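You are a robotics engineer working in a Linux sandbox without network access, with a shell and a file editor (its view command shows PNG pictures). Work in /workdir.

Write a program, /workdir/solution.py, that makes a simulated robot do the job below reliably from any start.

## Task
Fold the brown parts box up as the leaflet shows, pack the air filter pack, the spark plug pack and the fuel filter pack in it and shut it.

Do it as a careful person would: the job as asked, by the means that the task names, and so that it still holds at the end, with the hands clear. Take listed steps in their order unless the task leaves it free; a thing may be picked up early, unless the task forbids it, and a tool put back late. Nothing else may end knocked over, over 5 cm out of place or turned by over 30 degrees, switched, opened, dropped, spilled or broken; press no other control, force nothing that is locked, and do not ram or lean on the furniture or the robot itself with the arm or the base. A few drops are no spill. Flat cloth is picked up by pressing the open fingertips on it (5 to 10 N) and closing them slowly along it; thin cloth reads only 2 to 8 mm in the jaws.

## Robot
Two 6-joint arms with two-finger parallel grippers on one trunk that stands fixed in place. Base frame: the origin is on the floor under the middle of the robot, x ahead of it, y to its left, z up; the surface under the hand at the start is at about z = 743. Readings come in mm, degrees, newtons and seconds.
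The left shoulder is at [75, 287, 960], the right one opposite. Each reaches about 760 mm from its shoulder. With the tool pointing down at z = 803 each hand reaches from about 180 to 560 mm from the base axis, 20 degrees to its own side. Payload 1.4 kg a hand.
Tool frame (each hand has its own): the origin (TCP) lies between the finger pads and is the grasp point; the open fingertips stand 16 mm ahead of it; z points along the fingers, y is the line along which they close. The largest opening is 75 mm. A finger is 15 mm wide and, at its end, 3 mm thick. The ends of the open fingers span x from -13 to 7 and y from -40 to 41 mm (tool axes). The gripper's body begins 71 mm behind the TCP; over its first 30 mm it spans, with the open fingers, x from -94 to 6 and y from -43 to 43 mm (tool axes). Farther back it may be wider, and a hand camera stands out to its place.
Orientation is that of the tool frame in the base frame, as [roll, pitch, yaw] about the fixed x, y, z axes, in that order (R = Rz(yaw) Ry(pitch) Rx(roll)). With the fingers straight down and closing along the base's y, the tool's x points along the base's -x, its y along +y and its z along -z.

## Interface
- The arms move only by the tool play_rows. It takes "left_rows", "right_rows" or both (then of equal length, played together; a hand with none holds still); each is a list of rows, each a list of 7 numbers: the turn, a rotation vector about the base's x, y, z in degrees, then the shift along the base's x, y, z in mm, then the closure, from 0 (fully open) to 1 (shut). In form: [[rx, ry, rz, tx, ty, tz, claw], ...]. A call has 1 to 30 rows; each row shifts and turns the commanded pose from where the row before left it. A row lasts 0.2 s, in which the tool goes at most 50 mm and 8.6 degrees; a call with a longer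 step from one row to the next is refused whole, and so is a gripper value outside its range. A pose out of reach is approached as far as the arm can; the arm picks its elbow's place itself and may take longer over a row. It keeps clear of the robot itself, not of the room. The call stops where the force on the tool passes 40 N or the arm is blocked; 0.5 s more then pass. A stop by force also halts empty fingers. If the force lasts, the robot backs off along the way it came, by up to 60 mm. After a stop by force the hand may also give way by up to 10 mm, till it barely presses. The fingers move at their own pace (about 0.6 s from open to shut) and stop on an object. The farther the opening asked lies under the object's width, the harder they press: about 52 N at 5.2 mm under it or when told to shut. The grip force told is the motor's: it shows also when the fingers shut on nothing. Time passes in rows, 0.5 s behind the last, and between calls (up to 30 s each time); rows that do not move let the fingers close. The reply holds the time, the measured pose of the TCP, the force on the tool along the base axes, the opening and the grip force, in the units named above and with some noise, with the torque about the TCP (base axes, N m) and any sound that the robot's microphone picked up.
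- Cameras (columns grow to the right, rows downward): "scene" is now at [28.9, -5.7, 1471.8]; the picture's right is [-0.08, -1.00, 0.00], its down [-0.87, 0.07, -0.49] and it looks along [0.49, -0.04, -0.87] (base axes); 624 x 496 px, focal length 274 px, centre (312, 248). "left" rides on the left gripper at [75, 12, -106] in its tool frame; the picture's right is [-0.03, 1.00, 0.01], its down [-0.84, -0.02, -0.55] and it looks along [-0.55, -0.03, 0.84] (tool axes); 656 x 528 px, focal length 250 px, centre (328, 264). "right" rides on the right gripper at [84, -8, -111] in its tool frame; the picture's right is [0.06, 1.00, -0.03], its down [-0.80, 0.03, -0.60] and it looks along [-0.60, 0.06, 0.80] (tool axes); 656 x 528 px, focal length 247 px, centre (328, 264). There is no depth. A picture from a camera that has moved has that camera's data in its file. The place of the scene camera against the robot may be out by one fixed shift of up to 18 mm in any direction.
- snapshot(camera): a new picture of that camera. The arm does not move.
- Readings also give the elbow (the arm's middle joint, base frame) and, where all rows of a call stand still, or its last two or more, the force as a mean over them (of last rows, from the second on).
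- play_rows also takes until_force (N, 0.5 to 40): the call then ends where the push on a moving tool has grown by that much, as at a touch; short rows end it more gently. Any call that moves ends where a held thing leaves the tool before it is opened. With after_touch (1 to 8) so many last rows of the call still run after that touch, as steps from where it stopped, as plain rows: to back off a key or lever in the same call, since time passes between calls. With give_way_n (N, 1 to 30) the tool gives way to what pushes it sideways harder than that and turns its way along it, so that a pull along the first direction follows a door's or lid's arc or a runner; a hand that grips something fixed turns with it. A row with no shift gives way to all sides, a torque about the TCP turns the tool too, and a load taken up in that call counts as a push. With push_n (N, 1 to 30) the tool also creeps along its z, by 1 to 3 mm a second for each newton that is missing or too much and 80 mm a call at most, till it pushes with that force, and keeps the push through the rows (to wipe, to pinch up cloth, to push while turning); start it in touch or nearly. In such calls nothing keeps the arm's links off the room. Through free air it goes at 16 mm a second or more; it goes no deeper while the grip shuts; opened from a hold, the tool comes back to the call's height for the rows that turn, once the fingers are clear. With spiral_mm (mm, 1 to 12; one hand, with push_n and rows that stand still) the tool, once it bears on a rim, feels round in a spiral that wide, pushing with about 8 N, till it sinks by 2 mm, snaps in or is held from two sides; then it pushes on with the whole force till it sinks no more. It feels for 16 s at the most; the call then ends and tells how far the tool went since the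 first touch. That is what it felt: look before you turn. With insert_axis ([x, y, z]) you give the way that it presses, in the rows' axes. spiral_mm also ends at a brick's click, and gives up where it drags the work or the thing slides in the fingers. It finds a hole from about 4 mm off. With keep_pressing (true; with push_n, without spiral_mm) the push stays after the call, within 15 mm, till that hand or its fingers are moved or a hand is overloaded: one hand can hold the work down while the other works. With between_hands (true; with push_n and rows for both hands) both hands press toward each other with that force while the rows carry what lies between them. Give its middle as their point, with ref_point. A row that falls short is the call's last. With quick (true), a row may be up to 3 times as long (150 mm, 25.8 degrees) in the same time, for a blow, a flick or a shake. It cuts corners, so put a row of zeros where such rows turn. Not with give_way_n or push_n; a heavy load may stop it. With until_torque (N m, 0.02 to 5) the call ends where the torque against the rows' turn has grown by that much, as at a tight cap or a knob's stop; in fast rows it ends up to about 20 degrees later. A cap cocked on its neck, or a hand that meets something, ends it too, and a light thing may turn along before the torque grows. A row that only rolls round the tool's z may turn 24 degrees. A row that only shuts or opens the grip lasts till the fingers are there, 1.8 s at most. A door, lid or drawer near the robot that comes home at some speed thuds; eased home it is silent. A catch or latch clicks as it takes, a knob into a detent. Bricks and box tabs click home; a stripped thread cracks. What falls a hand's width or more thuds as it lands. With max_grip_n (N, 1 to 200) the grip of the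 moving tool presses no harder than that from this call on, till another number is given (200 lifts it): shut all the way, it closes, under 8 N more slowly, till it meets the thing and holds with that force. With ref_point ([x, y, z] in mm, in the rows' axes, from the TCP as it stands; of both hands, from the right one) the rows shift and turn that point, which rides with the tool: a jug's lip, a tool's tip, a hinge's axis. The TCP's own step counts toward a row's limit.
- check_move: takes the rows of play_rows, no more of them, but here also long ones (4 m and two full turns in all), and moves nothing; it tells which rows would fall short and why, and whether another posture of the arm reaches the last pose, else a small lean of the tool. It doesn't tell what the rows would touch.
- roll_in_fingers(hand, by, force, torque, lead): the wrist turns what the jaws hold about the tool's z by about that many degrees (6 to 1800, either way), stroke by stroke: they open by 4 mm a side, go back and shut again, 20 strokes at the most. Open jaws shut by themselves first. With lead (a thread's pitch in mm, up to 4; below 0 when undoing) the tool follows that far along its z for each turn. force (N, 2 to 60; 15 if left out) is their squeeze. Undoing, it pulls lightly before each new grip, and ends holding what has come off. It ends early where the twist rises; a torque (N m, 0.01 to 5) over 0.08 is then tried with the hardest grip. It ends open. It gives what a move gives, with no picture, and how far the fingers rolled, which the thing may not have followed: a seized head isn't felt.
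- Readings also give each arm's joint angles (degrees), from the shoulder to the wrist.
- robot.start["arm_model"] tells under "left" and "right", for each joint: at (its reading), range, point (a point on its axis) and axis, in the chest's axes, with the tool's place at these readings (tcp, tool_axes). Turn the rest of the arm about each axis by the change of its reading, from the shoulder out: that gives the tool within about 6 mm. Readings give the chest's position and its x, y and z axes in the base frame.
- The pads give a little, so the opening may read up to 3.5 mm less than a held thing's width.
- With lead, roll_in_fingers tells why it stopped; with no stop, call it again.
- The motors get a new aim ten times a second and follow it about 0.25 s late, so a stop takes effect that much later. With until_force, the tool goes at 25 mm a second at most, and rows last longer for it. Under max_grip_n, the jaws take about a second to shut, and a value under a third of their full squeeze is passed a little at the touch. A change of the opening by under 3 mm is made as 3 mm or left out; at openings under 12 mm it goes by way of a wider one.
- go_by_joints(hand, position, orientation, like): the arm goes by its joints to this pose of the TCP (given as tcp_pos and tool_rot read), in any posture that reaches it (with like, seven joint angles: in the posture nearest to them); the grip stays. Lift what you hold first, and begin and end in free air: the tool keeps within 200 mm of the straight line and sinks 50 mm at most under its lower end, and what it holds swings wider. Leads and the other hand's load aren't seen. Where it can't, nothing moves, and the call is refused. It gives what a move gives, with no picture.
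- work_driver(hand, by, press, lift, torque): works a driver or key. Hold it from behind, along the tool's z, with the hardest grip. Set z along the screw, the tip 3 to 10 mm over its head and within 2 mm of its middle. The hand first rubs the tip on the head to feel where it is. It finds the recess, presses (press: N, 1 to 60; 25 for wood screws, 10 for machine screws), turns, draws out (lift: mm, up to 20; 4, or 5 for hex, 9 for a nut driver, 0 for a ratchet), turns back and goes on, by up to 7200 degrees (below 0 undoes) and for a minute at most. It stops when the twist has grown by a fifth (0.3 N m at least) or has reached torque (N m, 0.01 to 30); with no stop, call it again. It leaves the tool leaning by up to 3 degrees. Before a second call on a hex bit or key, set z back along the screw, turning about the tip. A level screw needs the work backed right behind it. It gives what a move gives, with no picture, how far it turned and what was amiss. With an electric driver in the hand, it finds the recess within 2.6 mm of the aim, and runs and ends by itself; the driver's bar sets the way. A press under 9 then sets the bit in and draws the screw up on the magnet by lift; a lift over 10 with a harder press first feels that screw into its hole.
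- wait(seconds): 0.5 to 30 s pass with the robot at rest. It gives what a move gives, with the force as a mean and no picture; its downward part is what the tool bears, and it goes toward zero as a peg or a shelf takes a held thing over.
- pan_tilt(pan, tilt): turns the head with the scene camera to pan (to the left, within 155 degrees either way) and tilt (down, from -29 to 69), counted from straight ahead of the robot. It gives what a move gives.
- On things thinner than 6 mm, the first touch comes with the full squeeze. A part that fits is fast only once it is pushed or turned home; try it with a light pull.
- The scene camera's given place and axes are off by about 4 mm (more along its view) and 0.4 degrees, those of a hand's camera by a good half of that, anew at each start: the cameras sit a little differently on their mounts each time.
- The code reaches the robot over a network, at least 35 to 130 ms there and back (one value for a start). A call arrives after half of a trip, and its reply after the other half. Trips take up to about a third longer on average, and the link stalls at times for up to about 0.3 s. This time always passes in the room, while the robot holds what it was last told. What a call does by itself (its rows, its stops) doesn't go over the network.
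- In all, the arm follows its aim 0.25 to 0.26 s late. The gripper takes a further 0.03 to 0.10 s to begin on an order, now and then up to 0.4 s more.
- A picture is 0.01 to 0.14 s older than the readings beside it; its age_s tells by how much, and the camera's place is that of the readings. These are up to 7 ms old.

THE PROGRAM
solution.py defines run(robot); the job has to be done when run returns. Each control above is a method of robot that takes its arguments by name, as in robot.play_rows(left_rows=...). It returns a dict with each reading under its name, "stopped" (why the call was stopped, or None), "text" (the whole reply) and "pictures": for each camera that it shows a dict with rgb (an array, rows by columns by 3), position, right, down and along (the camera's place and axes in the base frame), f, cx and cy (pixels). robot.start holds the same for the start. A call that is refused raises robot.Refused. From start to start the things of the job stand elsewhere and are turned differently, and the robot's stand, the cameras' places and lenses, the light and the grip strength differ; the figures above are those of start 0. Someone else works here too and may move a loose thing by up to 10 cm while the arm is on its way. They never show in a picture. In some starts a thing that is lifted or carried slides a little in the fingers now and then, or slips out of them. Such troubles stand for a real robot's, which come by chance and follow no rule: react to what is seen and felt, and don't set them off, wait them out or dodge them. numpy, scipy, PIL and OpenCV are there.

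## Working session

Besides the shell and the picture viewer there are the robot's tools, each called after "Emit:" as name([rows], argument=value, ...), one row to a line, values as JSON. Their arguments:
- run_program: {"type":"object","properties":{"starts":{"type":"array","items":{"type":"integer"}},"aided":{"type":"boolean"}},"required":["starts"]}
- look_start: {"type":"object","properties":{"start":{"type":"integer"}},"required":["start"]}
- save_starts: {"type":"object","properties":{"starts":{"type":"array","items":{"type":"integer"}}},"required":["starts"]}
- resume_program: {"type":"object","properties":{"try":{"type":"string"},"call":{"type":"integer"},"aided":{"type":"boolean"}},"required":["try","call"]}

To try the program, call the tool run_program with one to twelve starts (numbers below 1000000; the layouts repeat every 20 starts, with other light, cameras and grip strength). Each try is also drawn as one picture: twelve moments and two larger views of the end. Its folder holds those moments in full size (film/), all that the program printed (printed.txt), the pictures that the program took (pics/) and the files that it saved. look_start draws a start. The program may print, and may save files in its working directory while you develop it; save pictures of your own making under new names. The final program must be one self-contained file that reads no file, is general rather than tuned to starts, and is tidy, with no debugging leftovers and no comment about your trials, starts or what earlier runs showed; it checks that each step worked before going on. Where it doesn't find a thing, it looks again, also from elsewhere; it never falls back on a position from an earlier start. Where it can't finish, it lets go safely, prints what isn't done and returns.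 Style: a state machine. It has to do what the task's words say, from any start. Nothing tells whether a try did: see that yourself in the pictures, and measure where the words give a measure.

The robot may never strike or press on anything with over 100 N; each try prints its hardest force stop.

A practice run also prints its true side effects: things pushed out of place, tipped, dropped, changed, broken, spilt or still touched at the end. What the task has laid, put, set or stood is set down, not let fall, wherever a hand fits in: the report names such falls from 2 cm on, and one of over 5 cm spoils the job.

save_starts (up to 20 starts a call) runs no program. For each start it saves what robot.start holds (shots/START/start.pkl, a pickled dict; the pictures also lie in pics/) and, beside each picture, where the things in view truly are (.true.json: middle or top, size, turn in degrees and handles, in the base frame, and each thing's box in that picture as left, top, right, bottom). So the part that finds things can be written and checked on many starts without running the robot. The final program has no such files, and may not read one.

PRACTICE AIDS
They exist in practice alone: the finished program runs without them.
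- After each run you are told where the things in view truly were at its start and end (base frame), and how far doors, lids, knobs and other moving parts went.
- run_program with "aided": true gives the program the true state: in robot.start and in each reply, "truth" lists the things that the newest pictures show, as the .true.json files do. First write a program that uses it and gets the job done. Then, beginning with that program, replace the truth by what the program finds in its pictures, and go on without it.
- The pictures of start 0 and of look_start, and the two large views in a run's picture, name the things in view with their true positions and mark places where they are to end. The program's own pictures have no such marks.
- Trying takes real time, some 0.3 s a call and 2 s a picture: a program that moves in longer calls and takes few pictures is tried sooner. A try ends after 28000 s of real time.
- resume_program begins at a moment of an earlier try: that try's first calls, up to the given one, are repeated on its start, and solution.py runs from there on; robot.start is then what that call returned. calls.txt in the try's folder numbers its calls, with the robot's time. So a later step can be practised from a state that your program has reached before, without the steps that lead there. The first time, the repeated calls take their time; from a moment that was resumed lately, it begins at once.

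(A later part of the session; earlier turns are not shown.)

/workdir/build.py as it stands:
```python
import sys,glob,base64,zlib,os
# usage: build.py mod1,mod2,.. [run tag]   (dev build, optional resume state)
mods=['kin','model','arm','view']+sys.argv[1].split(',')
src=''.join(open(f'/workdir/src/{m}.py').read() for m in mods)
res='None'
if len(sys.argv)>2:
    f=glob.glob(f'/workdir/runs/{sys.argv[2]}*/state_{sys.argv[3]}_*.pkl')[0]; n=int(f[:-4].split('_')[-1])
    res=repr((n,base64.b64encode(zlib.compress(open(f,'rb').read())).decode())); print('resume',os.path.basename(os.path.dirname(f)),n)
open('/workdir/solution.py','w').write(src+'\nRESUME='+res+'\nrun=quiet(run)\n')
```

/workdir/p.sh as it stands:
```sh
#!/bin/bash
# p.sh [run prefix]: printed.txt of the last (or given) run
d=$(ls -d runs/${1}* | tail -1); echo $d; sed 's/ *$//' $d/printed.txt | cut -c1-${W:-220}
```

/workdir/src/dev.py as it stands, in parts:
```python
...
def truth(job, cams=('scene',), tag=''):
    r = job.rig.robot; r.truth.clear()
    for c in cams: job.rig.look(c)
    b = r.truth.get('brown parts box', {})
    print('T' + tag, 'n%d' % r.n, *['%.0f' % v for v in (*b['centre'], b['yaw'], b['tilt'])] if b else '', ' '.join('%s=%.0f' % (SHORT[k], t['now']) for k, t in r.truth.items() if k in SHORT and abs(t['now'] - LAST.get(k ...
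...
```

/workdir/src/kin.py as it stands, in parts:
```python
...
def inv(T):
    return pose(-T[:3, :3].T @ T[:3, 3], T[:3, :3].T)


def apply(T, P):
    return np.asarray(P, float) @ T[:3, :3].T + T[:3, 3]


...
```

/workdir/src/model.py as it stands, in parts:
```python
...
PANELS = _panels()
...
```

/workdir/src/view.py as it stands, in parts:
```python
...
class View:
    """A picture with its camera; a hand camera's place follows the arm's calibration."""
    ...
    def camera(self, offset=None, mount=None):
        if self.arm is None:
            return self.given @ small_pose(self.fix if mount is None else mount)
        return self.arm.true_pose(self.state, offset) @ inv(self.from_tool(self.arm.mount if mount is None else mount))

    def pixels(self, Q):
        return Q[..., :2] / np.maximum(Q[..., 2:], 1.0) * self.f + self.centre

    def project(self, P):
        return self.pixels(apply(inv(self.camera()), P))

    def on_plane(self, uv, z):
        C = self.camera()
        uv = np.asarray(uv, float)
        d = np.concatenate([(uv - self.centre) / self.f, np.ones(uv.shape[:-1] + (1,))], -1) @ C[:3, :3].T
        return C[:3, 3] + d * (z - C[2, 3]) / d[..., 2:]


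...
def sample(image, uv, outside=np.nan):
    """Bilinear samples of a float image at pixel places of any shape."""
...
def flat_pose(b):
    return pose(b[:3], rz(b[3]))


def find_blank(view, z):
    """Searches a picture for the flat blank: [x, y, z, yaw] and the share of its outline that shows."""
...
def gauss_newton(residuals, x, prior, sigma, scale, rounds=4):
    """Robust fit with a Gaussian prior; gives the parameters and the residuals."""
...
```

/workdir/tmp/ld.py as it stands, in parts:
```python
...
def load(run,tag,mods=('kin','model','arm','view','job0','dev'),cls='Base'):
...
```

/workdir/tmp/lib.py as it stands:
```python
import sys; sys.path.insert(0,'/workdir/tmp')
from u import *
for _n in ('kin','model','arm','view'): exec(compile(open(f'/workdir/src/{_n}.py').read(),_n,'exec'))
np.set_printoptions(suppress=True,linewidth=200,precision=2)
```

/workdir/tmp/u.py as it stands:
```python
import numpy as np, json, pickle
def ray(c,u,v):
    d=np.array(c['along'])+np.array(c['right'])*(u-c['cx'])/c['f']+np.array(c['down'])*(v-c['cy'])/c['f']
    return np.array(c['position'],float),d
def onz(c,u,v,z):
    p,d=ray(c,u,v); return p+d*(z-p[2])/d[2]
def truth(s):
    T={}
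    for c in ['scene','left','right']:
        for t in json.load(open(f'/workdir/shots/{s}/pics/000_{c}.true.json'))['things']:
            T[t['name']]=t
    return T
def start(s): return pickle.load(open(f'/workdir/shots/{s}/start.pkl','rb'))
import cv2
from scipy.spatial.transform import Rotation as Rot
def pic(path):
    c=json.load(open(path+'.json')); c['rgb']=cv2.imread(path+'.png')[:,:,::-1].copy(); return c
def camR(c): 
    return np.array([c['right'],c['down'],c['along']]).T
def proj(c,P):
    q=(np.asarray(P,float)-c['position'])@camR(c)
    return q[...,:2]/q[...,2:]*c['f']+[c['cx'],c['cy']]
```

View /workdir/tmp/a.png

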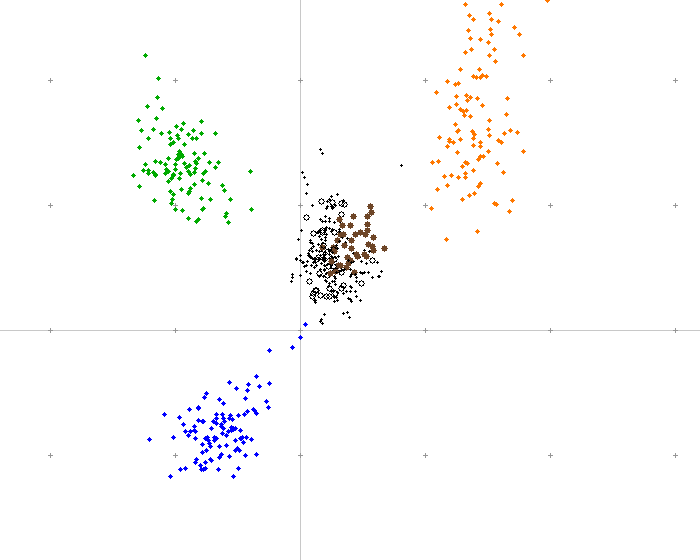

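```bash
cd /workdir && cat > src/find.py <<'EOF'


# ---- Packs and bench ----

PACKS = {"air filter pack": (96.0, 57.0, 22.0), "spark plug pack": (86.0, 26.0, 24.0), "fuel filter pack": (66.0, 32.0, 24.5)}
CUBE = np.array([[x, y, z] for x in (-0.5, 0.5) for y in (-0.5, 0.5) for z in (0, 1)])
COMPASS = np.array([[np.cos(a), np.sin(a)] for a in np.radians(np.arange(0, 360, 7.5))])


class Pack:
    """A cuboid lying on a level surface."""

    def __init__(self, x, z, misfit=0.0):
        self.T, self.size, self.misfit = flat_pose([x[0], x[1], z, x[2]]), np.array(x[3:6]), misfit

    def corners(self, margin=0.0):
        return apply(self.T, CUBE * (self.size + [2 * margin, 2 * margin, 0]))


def pack_colour(view, name):
    """Where the picture has the pack's colour: orange, blue or green."""
    log = cv2.GaussianBlur(view.log, (0, 0), 0.7)
    a, b = log[..., 0] - log[..., 1], log[..., 1] - log[..., 2]
    mask = {"air": (a + 0.3 * b > 0.6) & (a > 0.38), "spark": (a + b < -0.17) & (b < -0.05), "fuel": (a < -0.13) & (b > 0.17)}[name.split()[0]]
    return mask.astype(np.uint8)


def find_packs(view, name, z):
    """All things in the picture that have the pack's colour and shape, the best first."""
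    mask = pack_colour(view, name)
    bridge = 9 if view.arm else 3
    count, labels = cv2.connectedComponents(cv2.dilate(mask, np.ones((bridge, bridge), np.uint8)))
    to_camera, found = inv(view.camera()), []
    for k in 1 + np.nonzero(np.bincount(labels[mask > 0], minlength=count)[1:] > (250 if view.arm else 25))[0]:
        uv = np.argwhere((labels == k) & (mask > 0))[:, ::-1].astype(float)
        extent = (uv @ COMPASS.T).max(0) + 0.4
        (x, y), sides, yaw = cv2.minAreaRect(view.on_plane(uv, z + 14)[:, :2].astype(np.float32))
        if not 35 < max(sides) < 170 or np.hypot(x, y) > 900:
            continue

        def errors(p):
            return (view.pixels(apply(to_camera, Pack(p, z).corners())) @ COMPASS.T).max(0) - extent

        length, width, height = PACKS[name]
        for size, odds in (((length, width, height), 0.0), ((length, height, width), 1.0), ((width, height, length), 1.5)):
            for turn in (0, 90):
                prior = np.array([x, y, yaw + turn, *size])
                p, e = gauss_newton(errors, prior, prior, np.r_[50, 50, 40, 0.02 * np.array(size)], 2.0, 8)
                pixel = apply(to_camera, [x, y, z])[2] / view.f
                found.append(Pack(p, z, np.abs(e).mean() * pixel + 12 * np.abs(p[3:] / size - 1).max() + odds))
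    return sorted((pack for pack in found if pack.misfit < 5.0), key=lambda pack: pack.misfit)


class Bench:
    """A map of the bare bench top round the blank; the blank and the packs count as bare."""

    CELL = 3.0
    ORIGIN = np.array([0.0, -750.0])

    def __init__(self, view, box, packs):
        cells = np.stack(np.mgrid[:300, :500], -1) * self.CELL + self.ORIGIN
        top = sample(view.log, view.project(np.dstack([cells, np.full(cells.shape[:2], box[2, 3])])), 0.0)
        top = cv2.GaussianBlur(top, (0, 0), 1.0)
        things = self.cover(blank_shapes(box) + [pack.corners(16) for pack in packs], 15) > 0
        ring = (self.cover(blank_shapes(box), 40) > 0) & ~things
        colour = np.median(top[ring & (top[..., 1] > np.median(top[ring][:, 1]))], 0)
        off = cv2.GaussianBlur(top - colour, (0, 0), 1.5)
        like = (np.abs(off.mean(2)) < 0.6) & (np.ptp(off, axis=2) < 0.14)
        smooth = np.hypot(*np.gradient(top.mean(2))) < 0.035
        bare = cv2.morphologyEx((like & smooth | things).astype(np.uint8), cv2.MORPH_OPEN, np.ones((7, 7), np.uint8))
        labels = cv2.connectedComponents(bare)[1]
        _, spots, stats, _ = cv2.connectedComponentsWithStats((labels != labels[self.cell(box[:3, 3])]).astype(np.uint8))
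        bare = (spots == 0) | (stats[spots, cv2.CC_STAT_AREA] < 60)
        hull = cv2.fillConvexPoly(np.zeros(bare.shape, np.uint8), cv2.convexHull(np.argwhere(bare & ~things)[:, ::-1].astype(np.int32)), 1)
        self.depth = self.signed(hull) + 5
        self.room = self.signed(hull & bare) + 5

    def cell(self, P):
        index = np.clip(np.round((np.asarray(P)[..., :2] - self.ORIGIN) / self.CELL).astype(int), 0, [299, 499])
        return index[..., 0], index[..., 1]

    def cover(self, shapes, margin=0.0):
        """The cells within a margin of some convex shapes."""
        mask = np.zeros((300, 500), np.uint8)
        for corners in shapes:
            cv2.fillConvexPoly(mask, cv2.convexHull(np.stack(self.cell(corners)[::-1], -1).astype(np.int32)), 1)
        return (self.signed(mask) > -margin).astype(np.uint8)

    def signed(self, mask):
        """How far each cell lies inside the mask (mm)."""
        inside, outside = (cv2.distanceTransform(m.astype(np.uint8), cv2.DIST_L2, 5) for m in (mask > 0, mask == 0))
        return (np.minimum(inside, 300) - np.minimum(outside, 300)) * self.CELL


def blank_shapes(box):
    return [apply(box, [(x, y, 0) for x, y in outline]) for _, _, _, outline in PANELS.values()]
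EOF
sed -i "s/('kin','model','arm','view')/('kin','model','arm','view','find')/" tmp/lib.py
sed -i "s/'arm','view'\]/'arm','view','find']/" build.py
cat > tmp/pk2.py <<'EOF'
from lib import *
import json,time
ims=[];E=[]
for s in range(40):
    st=start(s); v=View(st['pictures']['scene']); T=truth(s); b=T['brown parts box']; z=b['foot_top_z'][0]
    seen={t['name'] for t in json.load(open(f'/workdir/shots/{s}/pics/000_scene.true.json'))['things']}
    P=[]
    for n in PACKS:
        f=find_packs(v,n,z)
        if f: P.append(f[0])
        if n in seen:
            t=T[n]
            if not f: print(s,n,'missed',t['centre']); continue
            p=f[0]; d=p.T[:2,3]-t['centre'][:2]; dy=(np.degrees(np.arctan2(p.T[1,0],p.T[0,0]))-t['yaw']+90)%180-90
            E.append([*d,dy,p.misfit])
            if np.hypot(*d)>28 or abs(dy)>12 or p.size[2]>28: print(s,n,d,dy,p.size,p.misfit)
        elif f and (n not in T or np.hypot(*(f[0].T[:2,3]-T[n]['centre'][:2]))>40): print(s,n,'false?',f[0].T[:2,3],f[0].size,f[0].misfit)
    if s in (0,4,5,6,9,10,13,35,36,17,38,19):
        pl,_=find_blank(v,z); B=flat_pose(pl); be=Bench(v,B,P)
        cells=np.stack(np.mgrid[:300,:500],-1)*3+be.ORIGIN
        m=sample(v.rgb[...,::-1].astype(np.float32),v.project(np.dstack([cells,np.full((300,500),z)])),0.0); m=np.clip(m*200/np.percentile(m,95),0,255).astype(np.uint8)
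        m[np.abs(be.room)<2.5]=(255,0,255); m[np.abs(be.depth)<2]=(255,255,0)
        ims.append(m[::-1,::-1][30:280,50:450])
print(np.std(E,0),np.percentile(np.array(E)[:,3],[50,90]),len(E))
cv2.imwrite('/workdir/tmp/a.png',np.vstack([np.hstack(ims[i:i+3]) for i in range(0,12,3)]))
EOF
python3 tmp/pk2.py 2>&1 | cut -c1-120 | tail -40
```

```text
4 fuel filter pack missed [442.0, 336.0, 752.0]
5 spark plug pack missed [509.0, -288.0, 757.0]
6 air filter pack missed [562.0, -67.0, 751.0]
6 spark plug pack missed [396.0, -152.0, 752.0]
6 fuel filter pack missed [63.0, 497.0, 753.0]
8 spark plug pack missed [465.0, -252.0, 747.0]
9 air filter pack [-22.99  10.23] -84.90684283956074 [56.38 21.97 95.39] 3.260955874123658
9 spark plug pack missed [570.0, 475.0, 753.0]
9 fuel filter pack missed [453.0, -308.0, 752.0]
11 spark plug pack missed [287.0, -309.0, 752.0]
11 fuel filter pack missed [343.0, 340.0, 752.0]
13 spark plug pack [292.54 145.25] 16.622371407649098 [87.47 26.19 24.17] 4.511170790270653
14 air filter pack missed [302.0, -405.0, 753.0]
14 spark plug pack missed [470.0, -269.0, 753.0]
14 fuel filter pack missed [348.0, 380.0, 753.0]
15 spark plug pack missed [555.0, 339.0, 751.0]
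17 air filter pack missed [387.0, -386.0, 754.0]
17 spark plug pack missed [574.0, -274.0, 756.0]
18 air filter pack missed [493.0, -242.0, 760.0]
19 air filter pack missed [517.0, 266.0, 741.0]
20 spark plug pack missed [508.0, -373.0, 756.0]
21 spark plug pack missed [484.0, -377.0, 745.0]
21 fuel filter pack [-18.26  -9.13] 15.653676856238292 [31.84 24.36 65.18] 3.6700253509391225
23 air filter pack missed [517.0, -268.0, 746.0]
23 spark plug pack missed [203.0, 450.0, 747.0]
24 air filter pack missed [380.0, -391.0, 752.0]
24 spark plug pack missed [639.0, -272.0, 753.0]
26 air filter pack missed [562.0, -67.0, 751.0]
26 spark plug pack [-13.57   6.8 ] 7.4661437220283915 [26.22 24.01 87.58] 3.076995542275937
26 fuel filter pack missed [63.0, 497.0, 753.0]
28 spark plug pack missed [465.0, -252.0, 747.0]
30 spark plug pack missed [217.0, -262.0, 742.0]
31 fuel filter pack missed [343.0, 340.0, 752.0]
33 spark plug pack missed [498.0, 285.0, 761.0]
34 fuel filter pack missed [348.0, 380.0, 753.0]
35 spark plug pack missed [555.0, 339.0, 751.0]
36 fuel filter pack missed [579.0, -272.0, 743.0]
38 air filter pack missed [493.0, -242.0, 760.0]
39 air filter pack missed [517.0, 266.0, 741.0]
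[32.95 17.27 10.19  1.11] [2.17 3.89] 79
```

View /workdir/tmp/a.png

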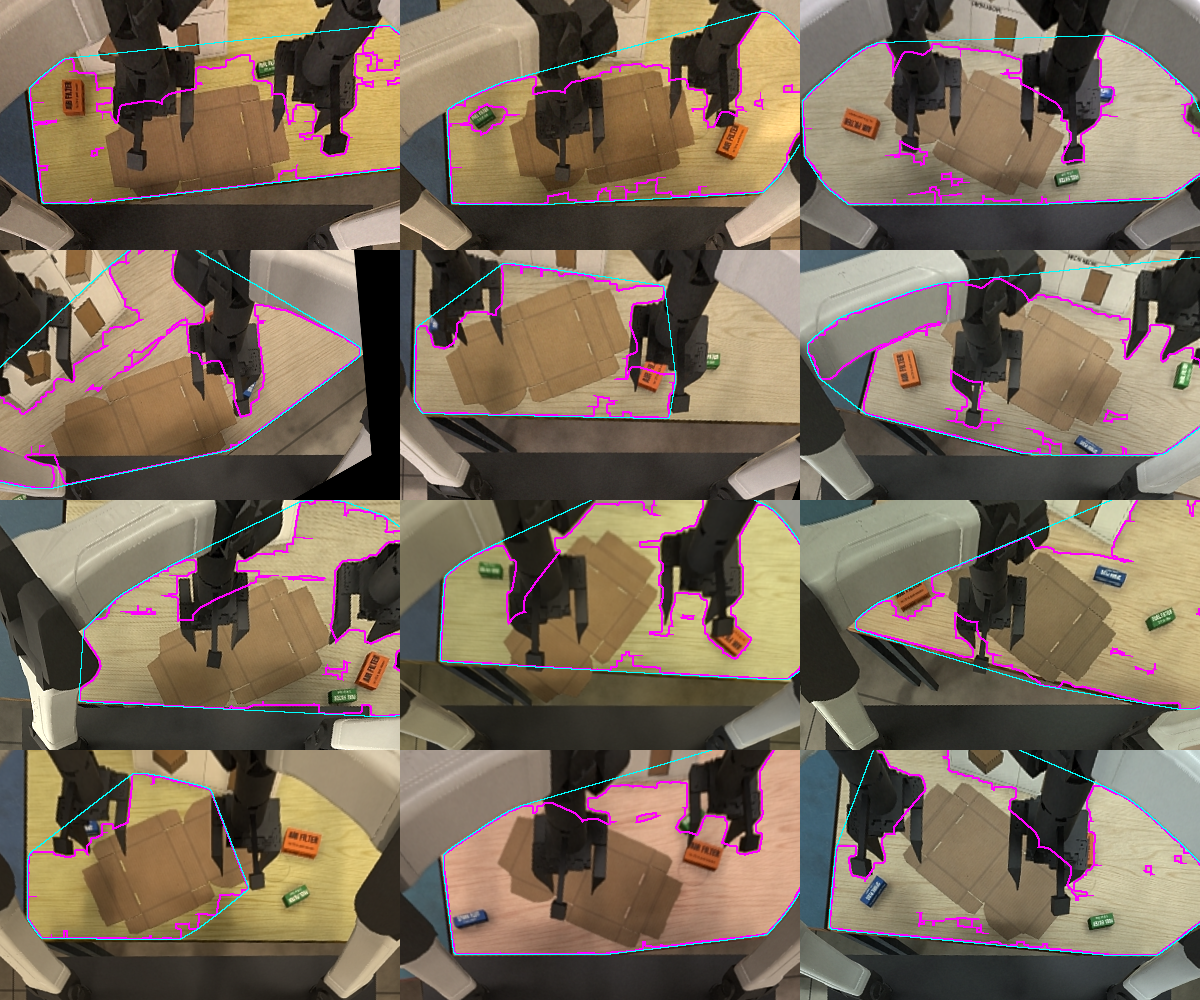

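```bash
cd /workdir && for r in 030 035 047; do d=$(ls -d runs/${r}*); echo "## $d"; ls $d | tr '\n' ' '; f=$(ls $d/*.py | head -1); awk '/^def run/{p=1} /^RESUME/{p=0} p' $f | cut -c1-260; done; W=150 ./p.sh 035 | grep -v '^$' | head -30; ls runs/049*/pics | head -4; df -h /workdir | tail -1
```

```text
## runs/030_start1
calls.txt film film.png pics printed.txt solution.py state_ears_255.pkl state_front_324.pkl state_pin_273.pkl def run(robot):
    if RESUME: job=load_state(Folder,robot)
    else:
        job=Folder(Proxy(robot)); job.park(*HANDS); job.set_box([381,-80,735,1])
    job.angles.update({'side+':91,'side-':93,'fear+':-38,'fear-':-40,'bear+':-38,'bear-':-40})
    for hand,ear in ((job.aft,'bear'),(job.fore,'fear')):
        job.park(job.fore,job.aft); o=job.other(hand)
        job.hold(o,(0,70*job.end(o)),job.across(o,5,32),22)
        for t in '-+': job.fold_ear(ear+t,hand); truth(job,(hand,))
        job.let_go(o)
    job.park(job.fore,job.aft); truth(job); save_state(job,'ears')
    job.pry('inner',job.fore,-15,(21,27)); job.park(job.fore); truth(job); save_state(job,'pin')
    job.fold_front(); job.park(*HANDS); truth(job); save_state(job,'front')

## runs/035_start1
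calls.txt film film.png pics printed.txt solution.py state_click_357.pkl def run(robot):
    job=load_state(Folder,robot); job.rig.carrying=False
    hand=job.fore; rig=job.rig; arm=job.arm[hand]
    p=np.array([0,-77,14.]); R=hand_frame()
    job.hover(hand,p,R,claw=0.4,height=70); job.locate(hand)
    rig.move(hand,[job.way(p,R,step=15)])
    LAST.clear()
    def rep(tag):
        print(tag,arm.width,job.tip(hand),rotvec(job.box[:3,:3].T@arm.true_pose()[:3,:3]@DOWN.T)); [LAST.pop(k,0) for k in ('inner wall','wall top','front wall')]; truth(job,(hand,))
    for lean,down,g in ((0,0,200),(0,20,200),(-6,20,200),(-12,20,200),(-12,20,25),(-12,25,10)):
        rig.move(hand,[job.way(p,hand_frame(0,(0,lean)),claw=1.0,push=-UP*down,rows=2),job.way(p,hand_frame(0,(0,lean)),push=-UP*down,rows=4)],max_grip_n=g)
        rep((lean,down,g))
    rig.move(hand,[job.way(p,hand_frame(0,(0,lean)),claw=0.5,rows=3)],max_grip_n=200); rep('open')
    rig.move(hand,[job.way(p,R,rows=3)])
    job.press_rim(); job.park(hand); truth(job); save_state(job,'click')
    rig.rest(30); rig.rest(30); truth(job)

## runs/047_start1
calls.txt film film.png pics printed.txt solution.py state_back_575.pkl state_shut_608.pkl state_tuck_537.pkl def run(robot):
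    if RESUME: job=load_state(Folder,robot); job.rig.carrying=False
    else:
        job=Folder(Proxy(robot)); job.park(*HANDS); job.set_box([390,-75,735,1]); job.angles.update({'flap':25,'wing+':25,'wing-':25})
    for n,s,stop in (('wing+',1,176),('wing-',-1,176),('flap',0,120)):
        job.hold(job.fore,(-s*40,160 if s else 170),job.across(job.fore,5+8*s,32),25)
        job.overfold(n,job.aft,255*abs(s),stop,9); truth(job,(job.aft,)); job.park(job.aft); job.let_go(job.fore)
    job.clamp(); job.tuck_ear('bear+',job.aft); job.tuck_ear('bear-',job.aft); save_state(job,'tuck')
    job.raise_back(); job.locate(job.fore); save_state(job,'back')
    job.shut_lid(); job.park(job.fore); job.park(job.aft); truth(job); save_state(job,'shut')
    job.rig.rest(30); job.rig.rest(30); truth(job)

runs/035_start1
   locate right 0.79 154 [ 0.8 -1.2  0.3] [0.1 0.2 1. ] []
(0, 0, 200) 8.5 [  0.3 -77.1  13.8] [-0.4 -0.4  0.1]
T n327 385 -87 734 1 0 front=90 inner=108 rim=73 fear-=90 side+=89 side-=89 bear+=83 bear-=65
(0, 20, 200) 8.5 [ -0.1 -77.6  11.7] [-0.6 -0.4  0.1]
T n329 385 -87 734 1 0 front=90 inner=108 rim=73
(-6, 20, 200) 9.2 [ -0.1 -77.   11.7] [-3.8  0.4 -0.5]
T n331 385 -87 734 1 0 inner=104 front=90 rim=76
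(-12, 20, 200) 9.6 [  5.  -62.6  11.5] [-5.   0.5 -0.7]
T n333 390 -72 734 1 0 inner=103 front=90 rim=78
   # 334 heard: click, click
(-12, 20, 25) 10.4 [  5.1 -63.1  11.4] [-6.1  0.5 -0.7]
T n335 390 -72 734 1 0 inner=101 front=90 rim=80
(-12, 25, 10) 12.2 [  5.1 -63.7   2.7] [-7.4  0.1 -0.8]
T n337 391 -72 734 1 0 front=90 inner=101 rim=80
open 37.7 [  0.1 -78.8  10. ] [-11.9   0.4  -0.1]
T n339 389 -75 734 0 0 front=90 inner=99 rim=80
   locate right 0.93 168 [ 1.2  7.5 -0.7] [-1.3 -3.8  0.1] []
   press 5 [ 1.5 -1.   0.7]
T n347 389 -75 734 0 0
   press 10 [ 1.3 -1.   0.2]
T n349 389 -75 734 0 0
   press 18 [ 0.5 -0.6 -1. ]
T n351 389 -75 734 0 0 rim=86 inner=93
   press 28 [-0.7 -1.5 -4.1]
T n353 389 -75 734 0 0 rim=89 inner=90
T n357 389 -75 734 0 0
== saved click call 357 t 493.2
T n360 389 -75 734 0 0
692_scene.json
692_scene.png
696_right.json
696_right.png
/dev/vda        252G  2.1G   80G   3% /
```

```bash
cd /workdir && for r in 026 030 036; do W=130 ./p.sh $r | grep -A1 -E '^   pry' | grep -v '^--' | paste - - | cut -c1-150; done; W=250 ./p.sh 029 | grep -A2 crank | grep -v '^--' | head -8;  W=250 ./p.sh 031 | grep -E -A1 'crank|pinch' | grep -v '^--' | head -14; awk '/^def run/{p=1} /^RESUME/{p=0} p' runs/029*/solution.py | cut -c1-200 | head -9
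```

```text
   pry 65.1 62.5 28.0 51.0 [ 3.1  2.4 -0.9]	T n57 383 -89 734 1 0 side+=29
   pry 63.6 55.5 43.0 44.0 [ 2.3  0.9 -3.1]	T n62 382 -88 734 1 0 side+=51
   pry 68.5 65.5 29.0 54.0 [-3.2  2.  -0.2]	T n74 379 -88 734 0 0 side-=30 side+=23
   pry 66.2 56.2 43.0 50.0 [-7.   2.1  0.6]	T n79 380 -88 734 1 0 side-=53 side+=23
   pry 70.3 65.5 30.0 52.0 [ 1.2 -2.1 -0.2]	T n263 384 -90 734 1 0 inner=15 rim=16 fear-=88 fear+=88 side-=88 side+=88 bear+=84 bear-=66
   pry 67.3 54.0 37.0 45.0 [ 1.3 -6.2 -0.3]	T n268 384 -89 734 1 0 rim=4 inner=-1 fear-=88 fear+=94 side-=88 side+=90 bear+=83 bear-=66
   pry 67.3 59.6 29.0 39.0 [ 1.5 -0.3 -4.6]	T n368 389 -75 734 0 0 wing+=33 bear+=83 bear-=65 side+=89 side-=89 inner=90 rim=89
   pry 60.3 54.0 51.0 34.0 [-0.  -2.8 -5.6]	T n373 389 -75 734 0 0 wing+=57
   pry 70.3 59.9 30.0 42.0 [-3.9  4.4 -3. ]	T n384 388 -75 734 0 0 wing-=10 wing+=26
   pry 67.3 55.9 46.0 42.0 [-7.   5.7 -3.4]	T n389 388 -76 734 0 0 wing-=59
   pry 68.5 56.2 30.0 38.0 [-1.8  5.1 -3.6]	T n400 389 -74 734 0 0 flap=11 wing-=28 front=90
   pry 62.2 54.4 46.0 39.0 [-2.4  6.3 -3.3]	T n405 389 -73 734 0 0 flap=54
   crank 11/48/2.0 23/47/0.9 36/47/1.0 49/43/1.0 62/41/1.1 78/38/1.0 92/35/0.7 108/35/0.5 122/37/0.1 134/39/0.0 147/39/0.2 157/39/0.2 164/39/0.6 166/39/1.1
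T n158 384 -88 734 0 0 fear-=163 side-=51 bear-=-1 side+=68
T n161 384 -88 734 0 0 bear-=-1 fear-=91 side-=55 side+=68
   crank 12/51/2.0 25/51/1.3 39/49/1.3 54/44/1.1 66/39/0.7 81/36/0.9 97/35/0.6 110/36/0.1 123/37/0.2 134/37/0.1 146/39/0.4 155/38/0.6 162/38/1.3 163/38/2.0 167/37/2.5
T n181 384 -88 734 1 0 fear+=164 side+=46 bear-=-1 side-=55 fear-=91
T n184 384 -88 734 1 0 fear+=93 bear-=-1 side-=55 side+=54 fear-=91
   crank -35/66/2.0 -31/66/3.7 7/52/5.1 53/52/3.6 84/47/2.1 102/38/0.6 115/38/0.0 128/38/0.0 144/37/0.0 157/39/0.0 169/37/0.0
T n206 389 -88 734 -2 0 side-=33 bear-=-1 fear+=92 fear-=90 side+=54
   crank 7/111/1.0 13/110/1.0 18/109/1.1 24/109/1.2 28/108/1.3 32/107/1.5 37/106/1.8 43/106/2.0 50/103/2.0 57/102/1.8 65/101/1.6 72/101/1.3 80/100/1.2 88/101/0.9
T n296 384 -88 734 0 0 inner=9 rim=19 bear+=83 front=76 bear-=66 side+=90 fear+=89 fear-=88 side-=88
   crank 7/43/0.9 20/42/0.6 29/42/0.6 35/41/1.2 43/41/2.2 55/41/2.9 66/40/3.1 80/40/3.3 95/40/3.3 103/40/3.0
   # 308 stopped in row 1 (right hand): the held thing left the tool; the commanded pose is now the measured one
   pinch 20.4 [ -0.  -71.3  11.6]
T n312 385 -88 734 1 0 inner=81 front=89 rim=84 fear+=90 fear-=90 bear+=83 bear-=66 side+=90 side-=90
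   pinch 8.9 [  0.5 -76.2  12.1]
T n314 385 -88 734 1 0 front=90 inner=109 rim=71 fear+=90 fear-=90 bear+=83 bear-=66 side+=90 side-=90
def run(robot):
    if RESUME: job=load_state(Folder,robot)
    else:
        job=Folder(Proxy(robot)); job.park(*HANDS); job.set_box([381,-80,735,1]); job.angles.update({'side+':23,'side-':23})
    job.angles.update({'side+':68,'side-':68})
    for hand,ear in ((job.fore,'fear'),(job.aft,'bear')):
        job.park(job.fore,job.aft); o=job.other(hand)
        job.hold(o,(0,70*job.end(o)),job.across(o,5,32),22)
        for t in '-+': job.fold_ear(ear+t,hand); truth(job,(hand,))
```

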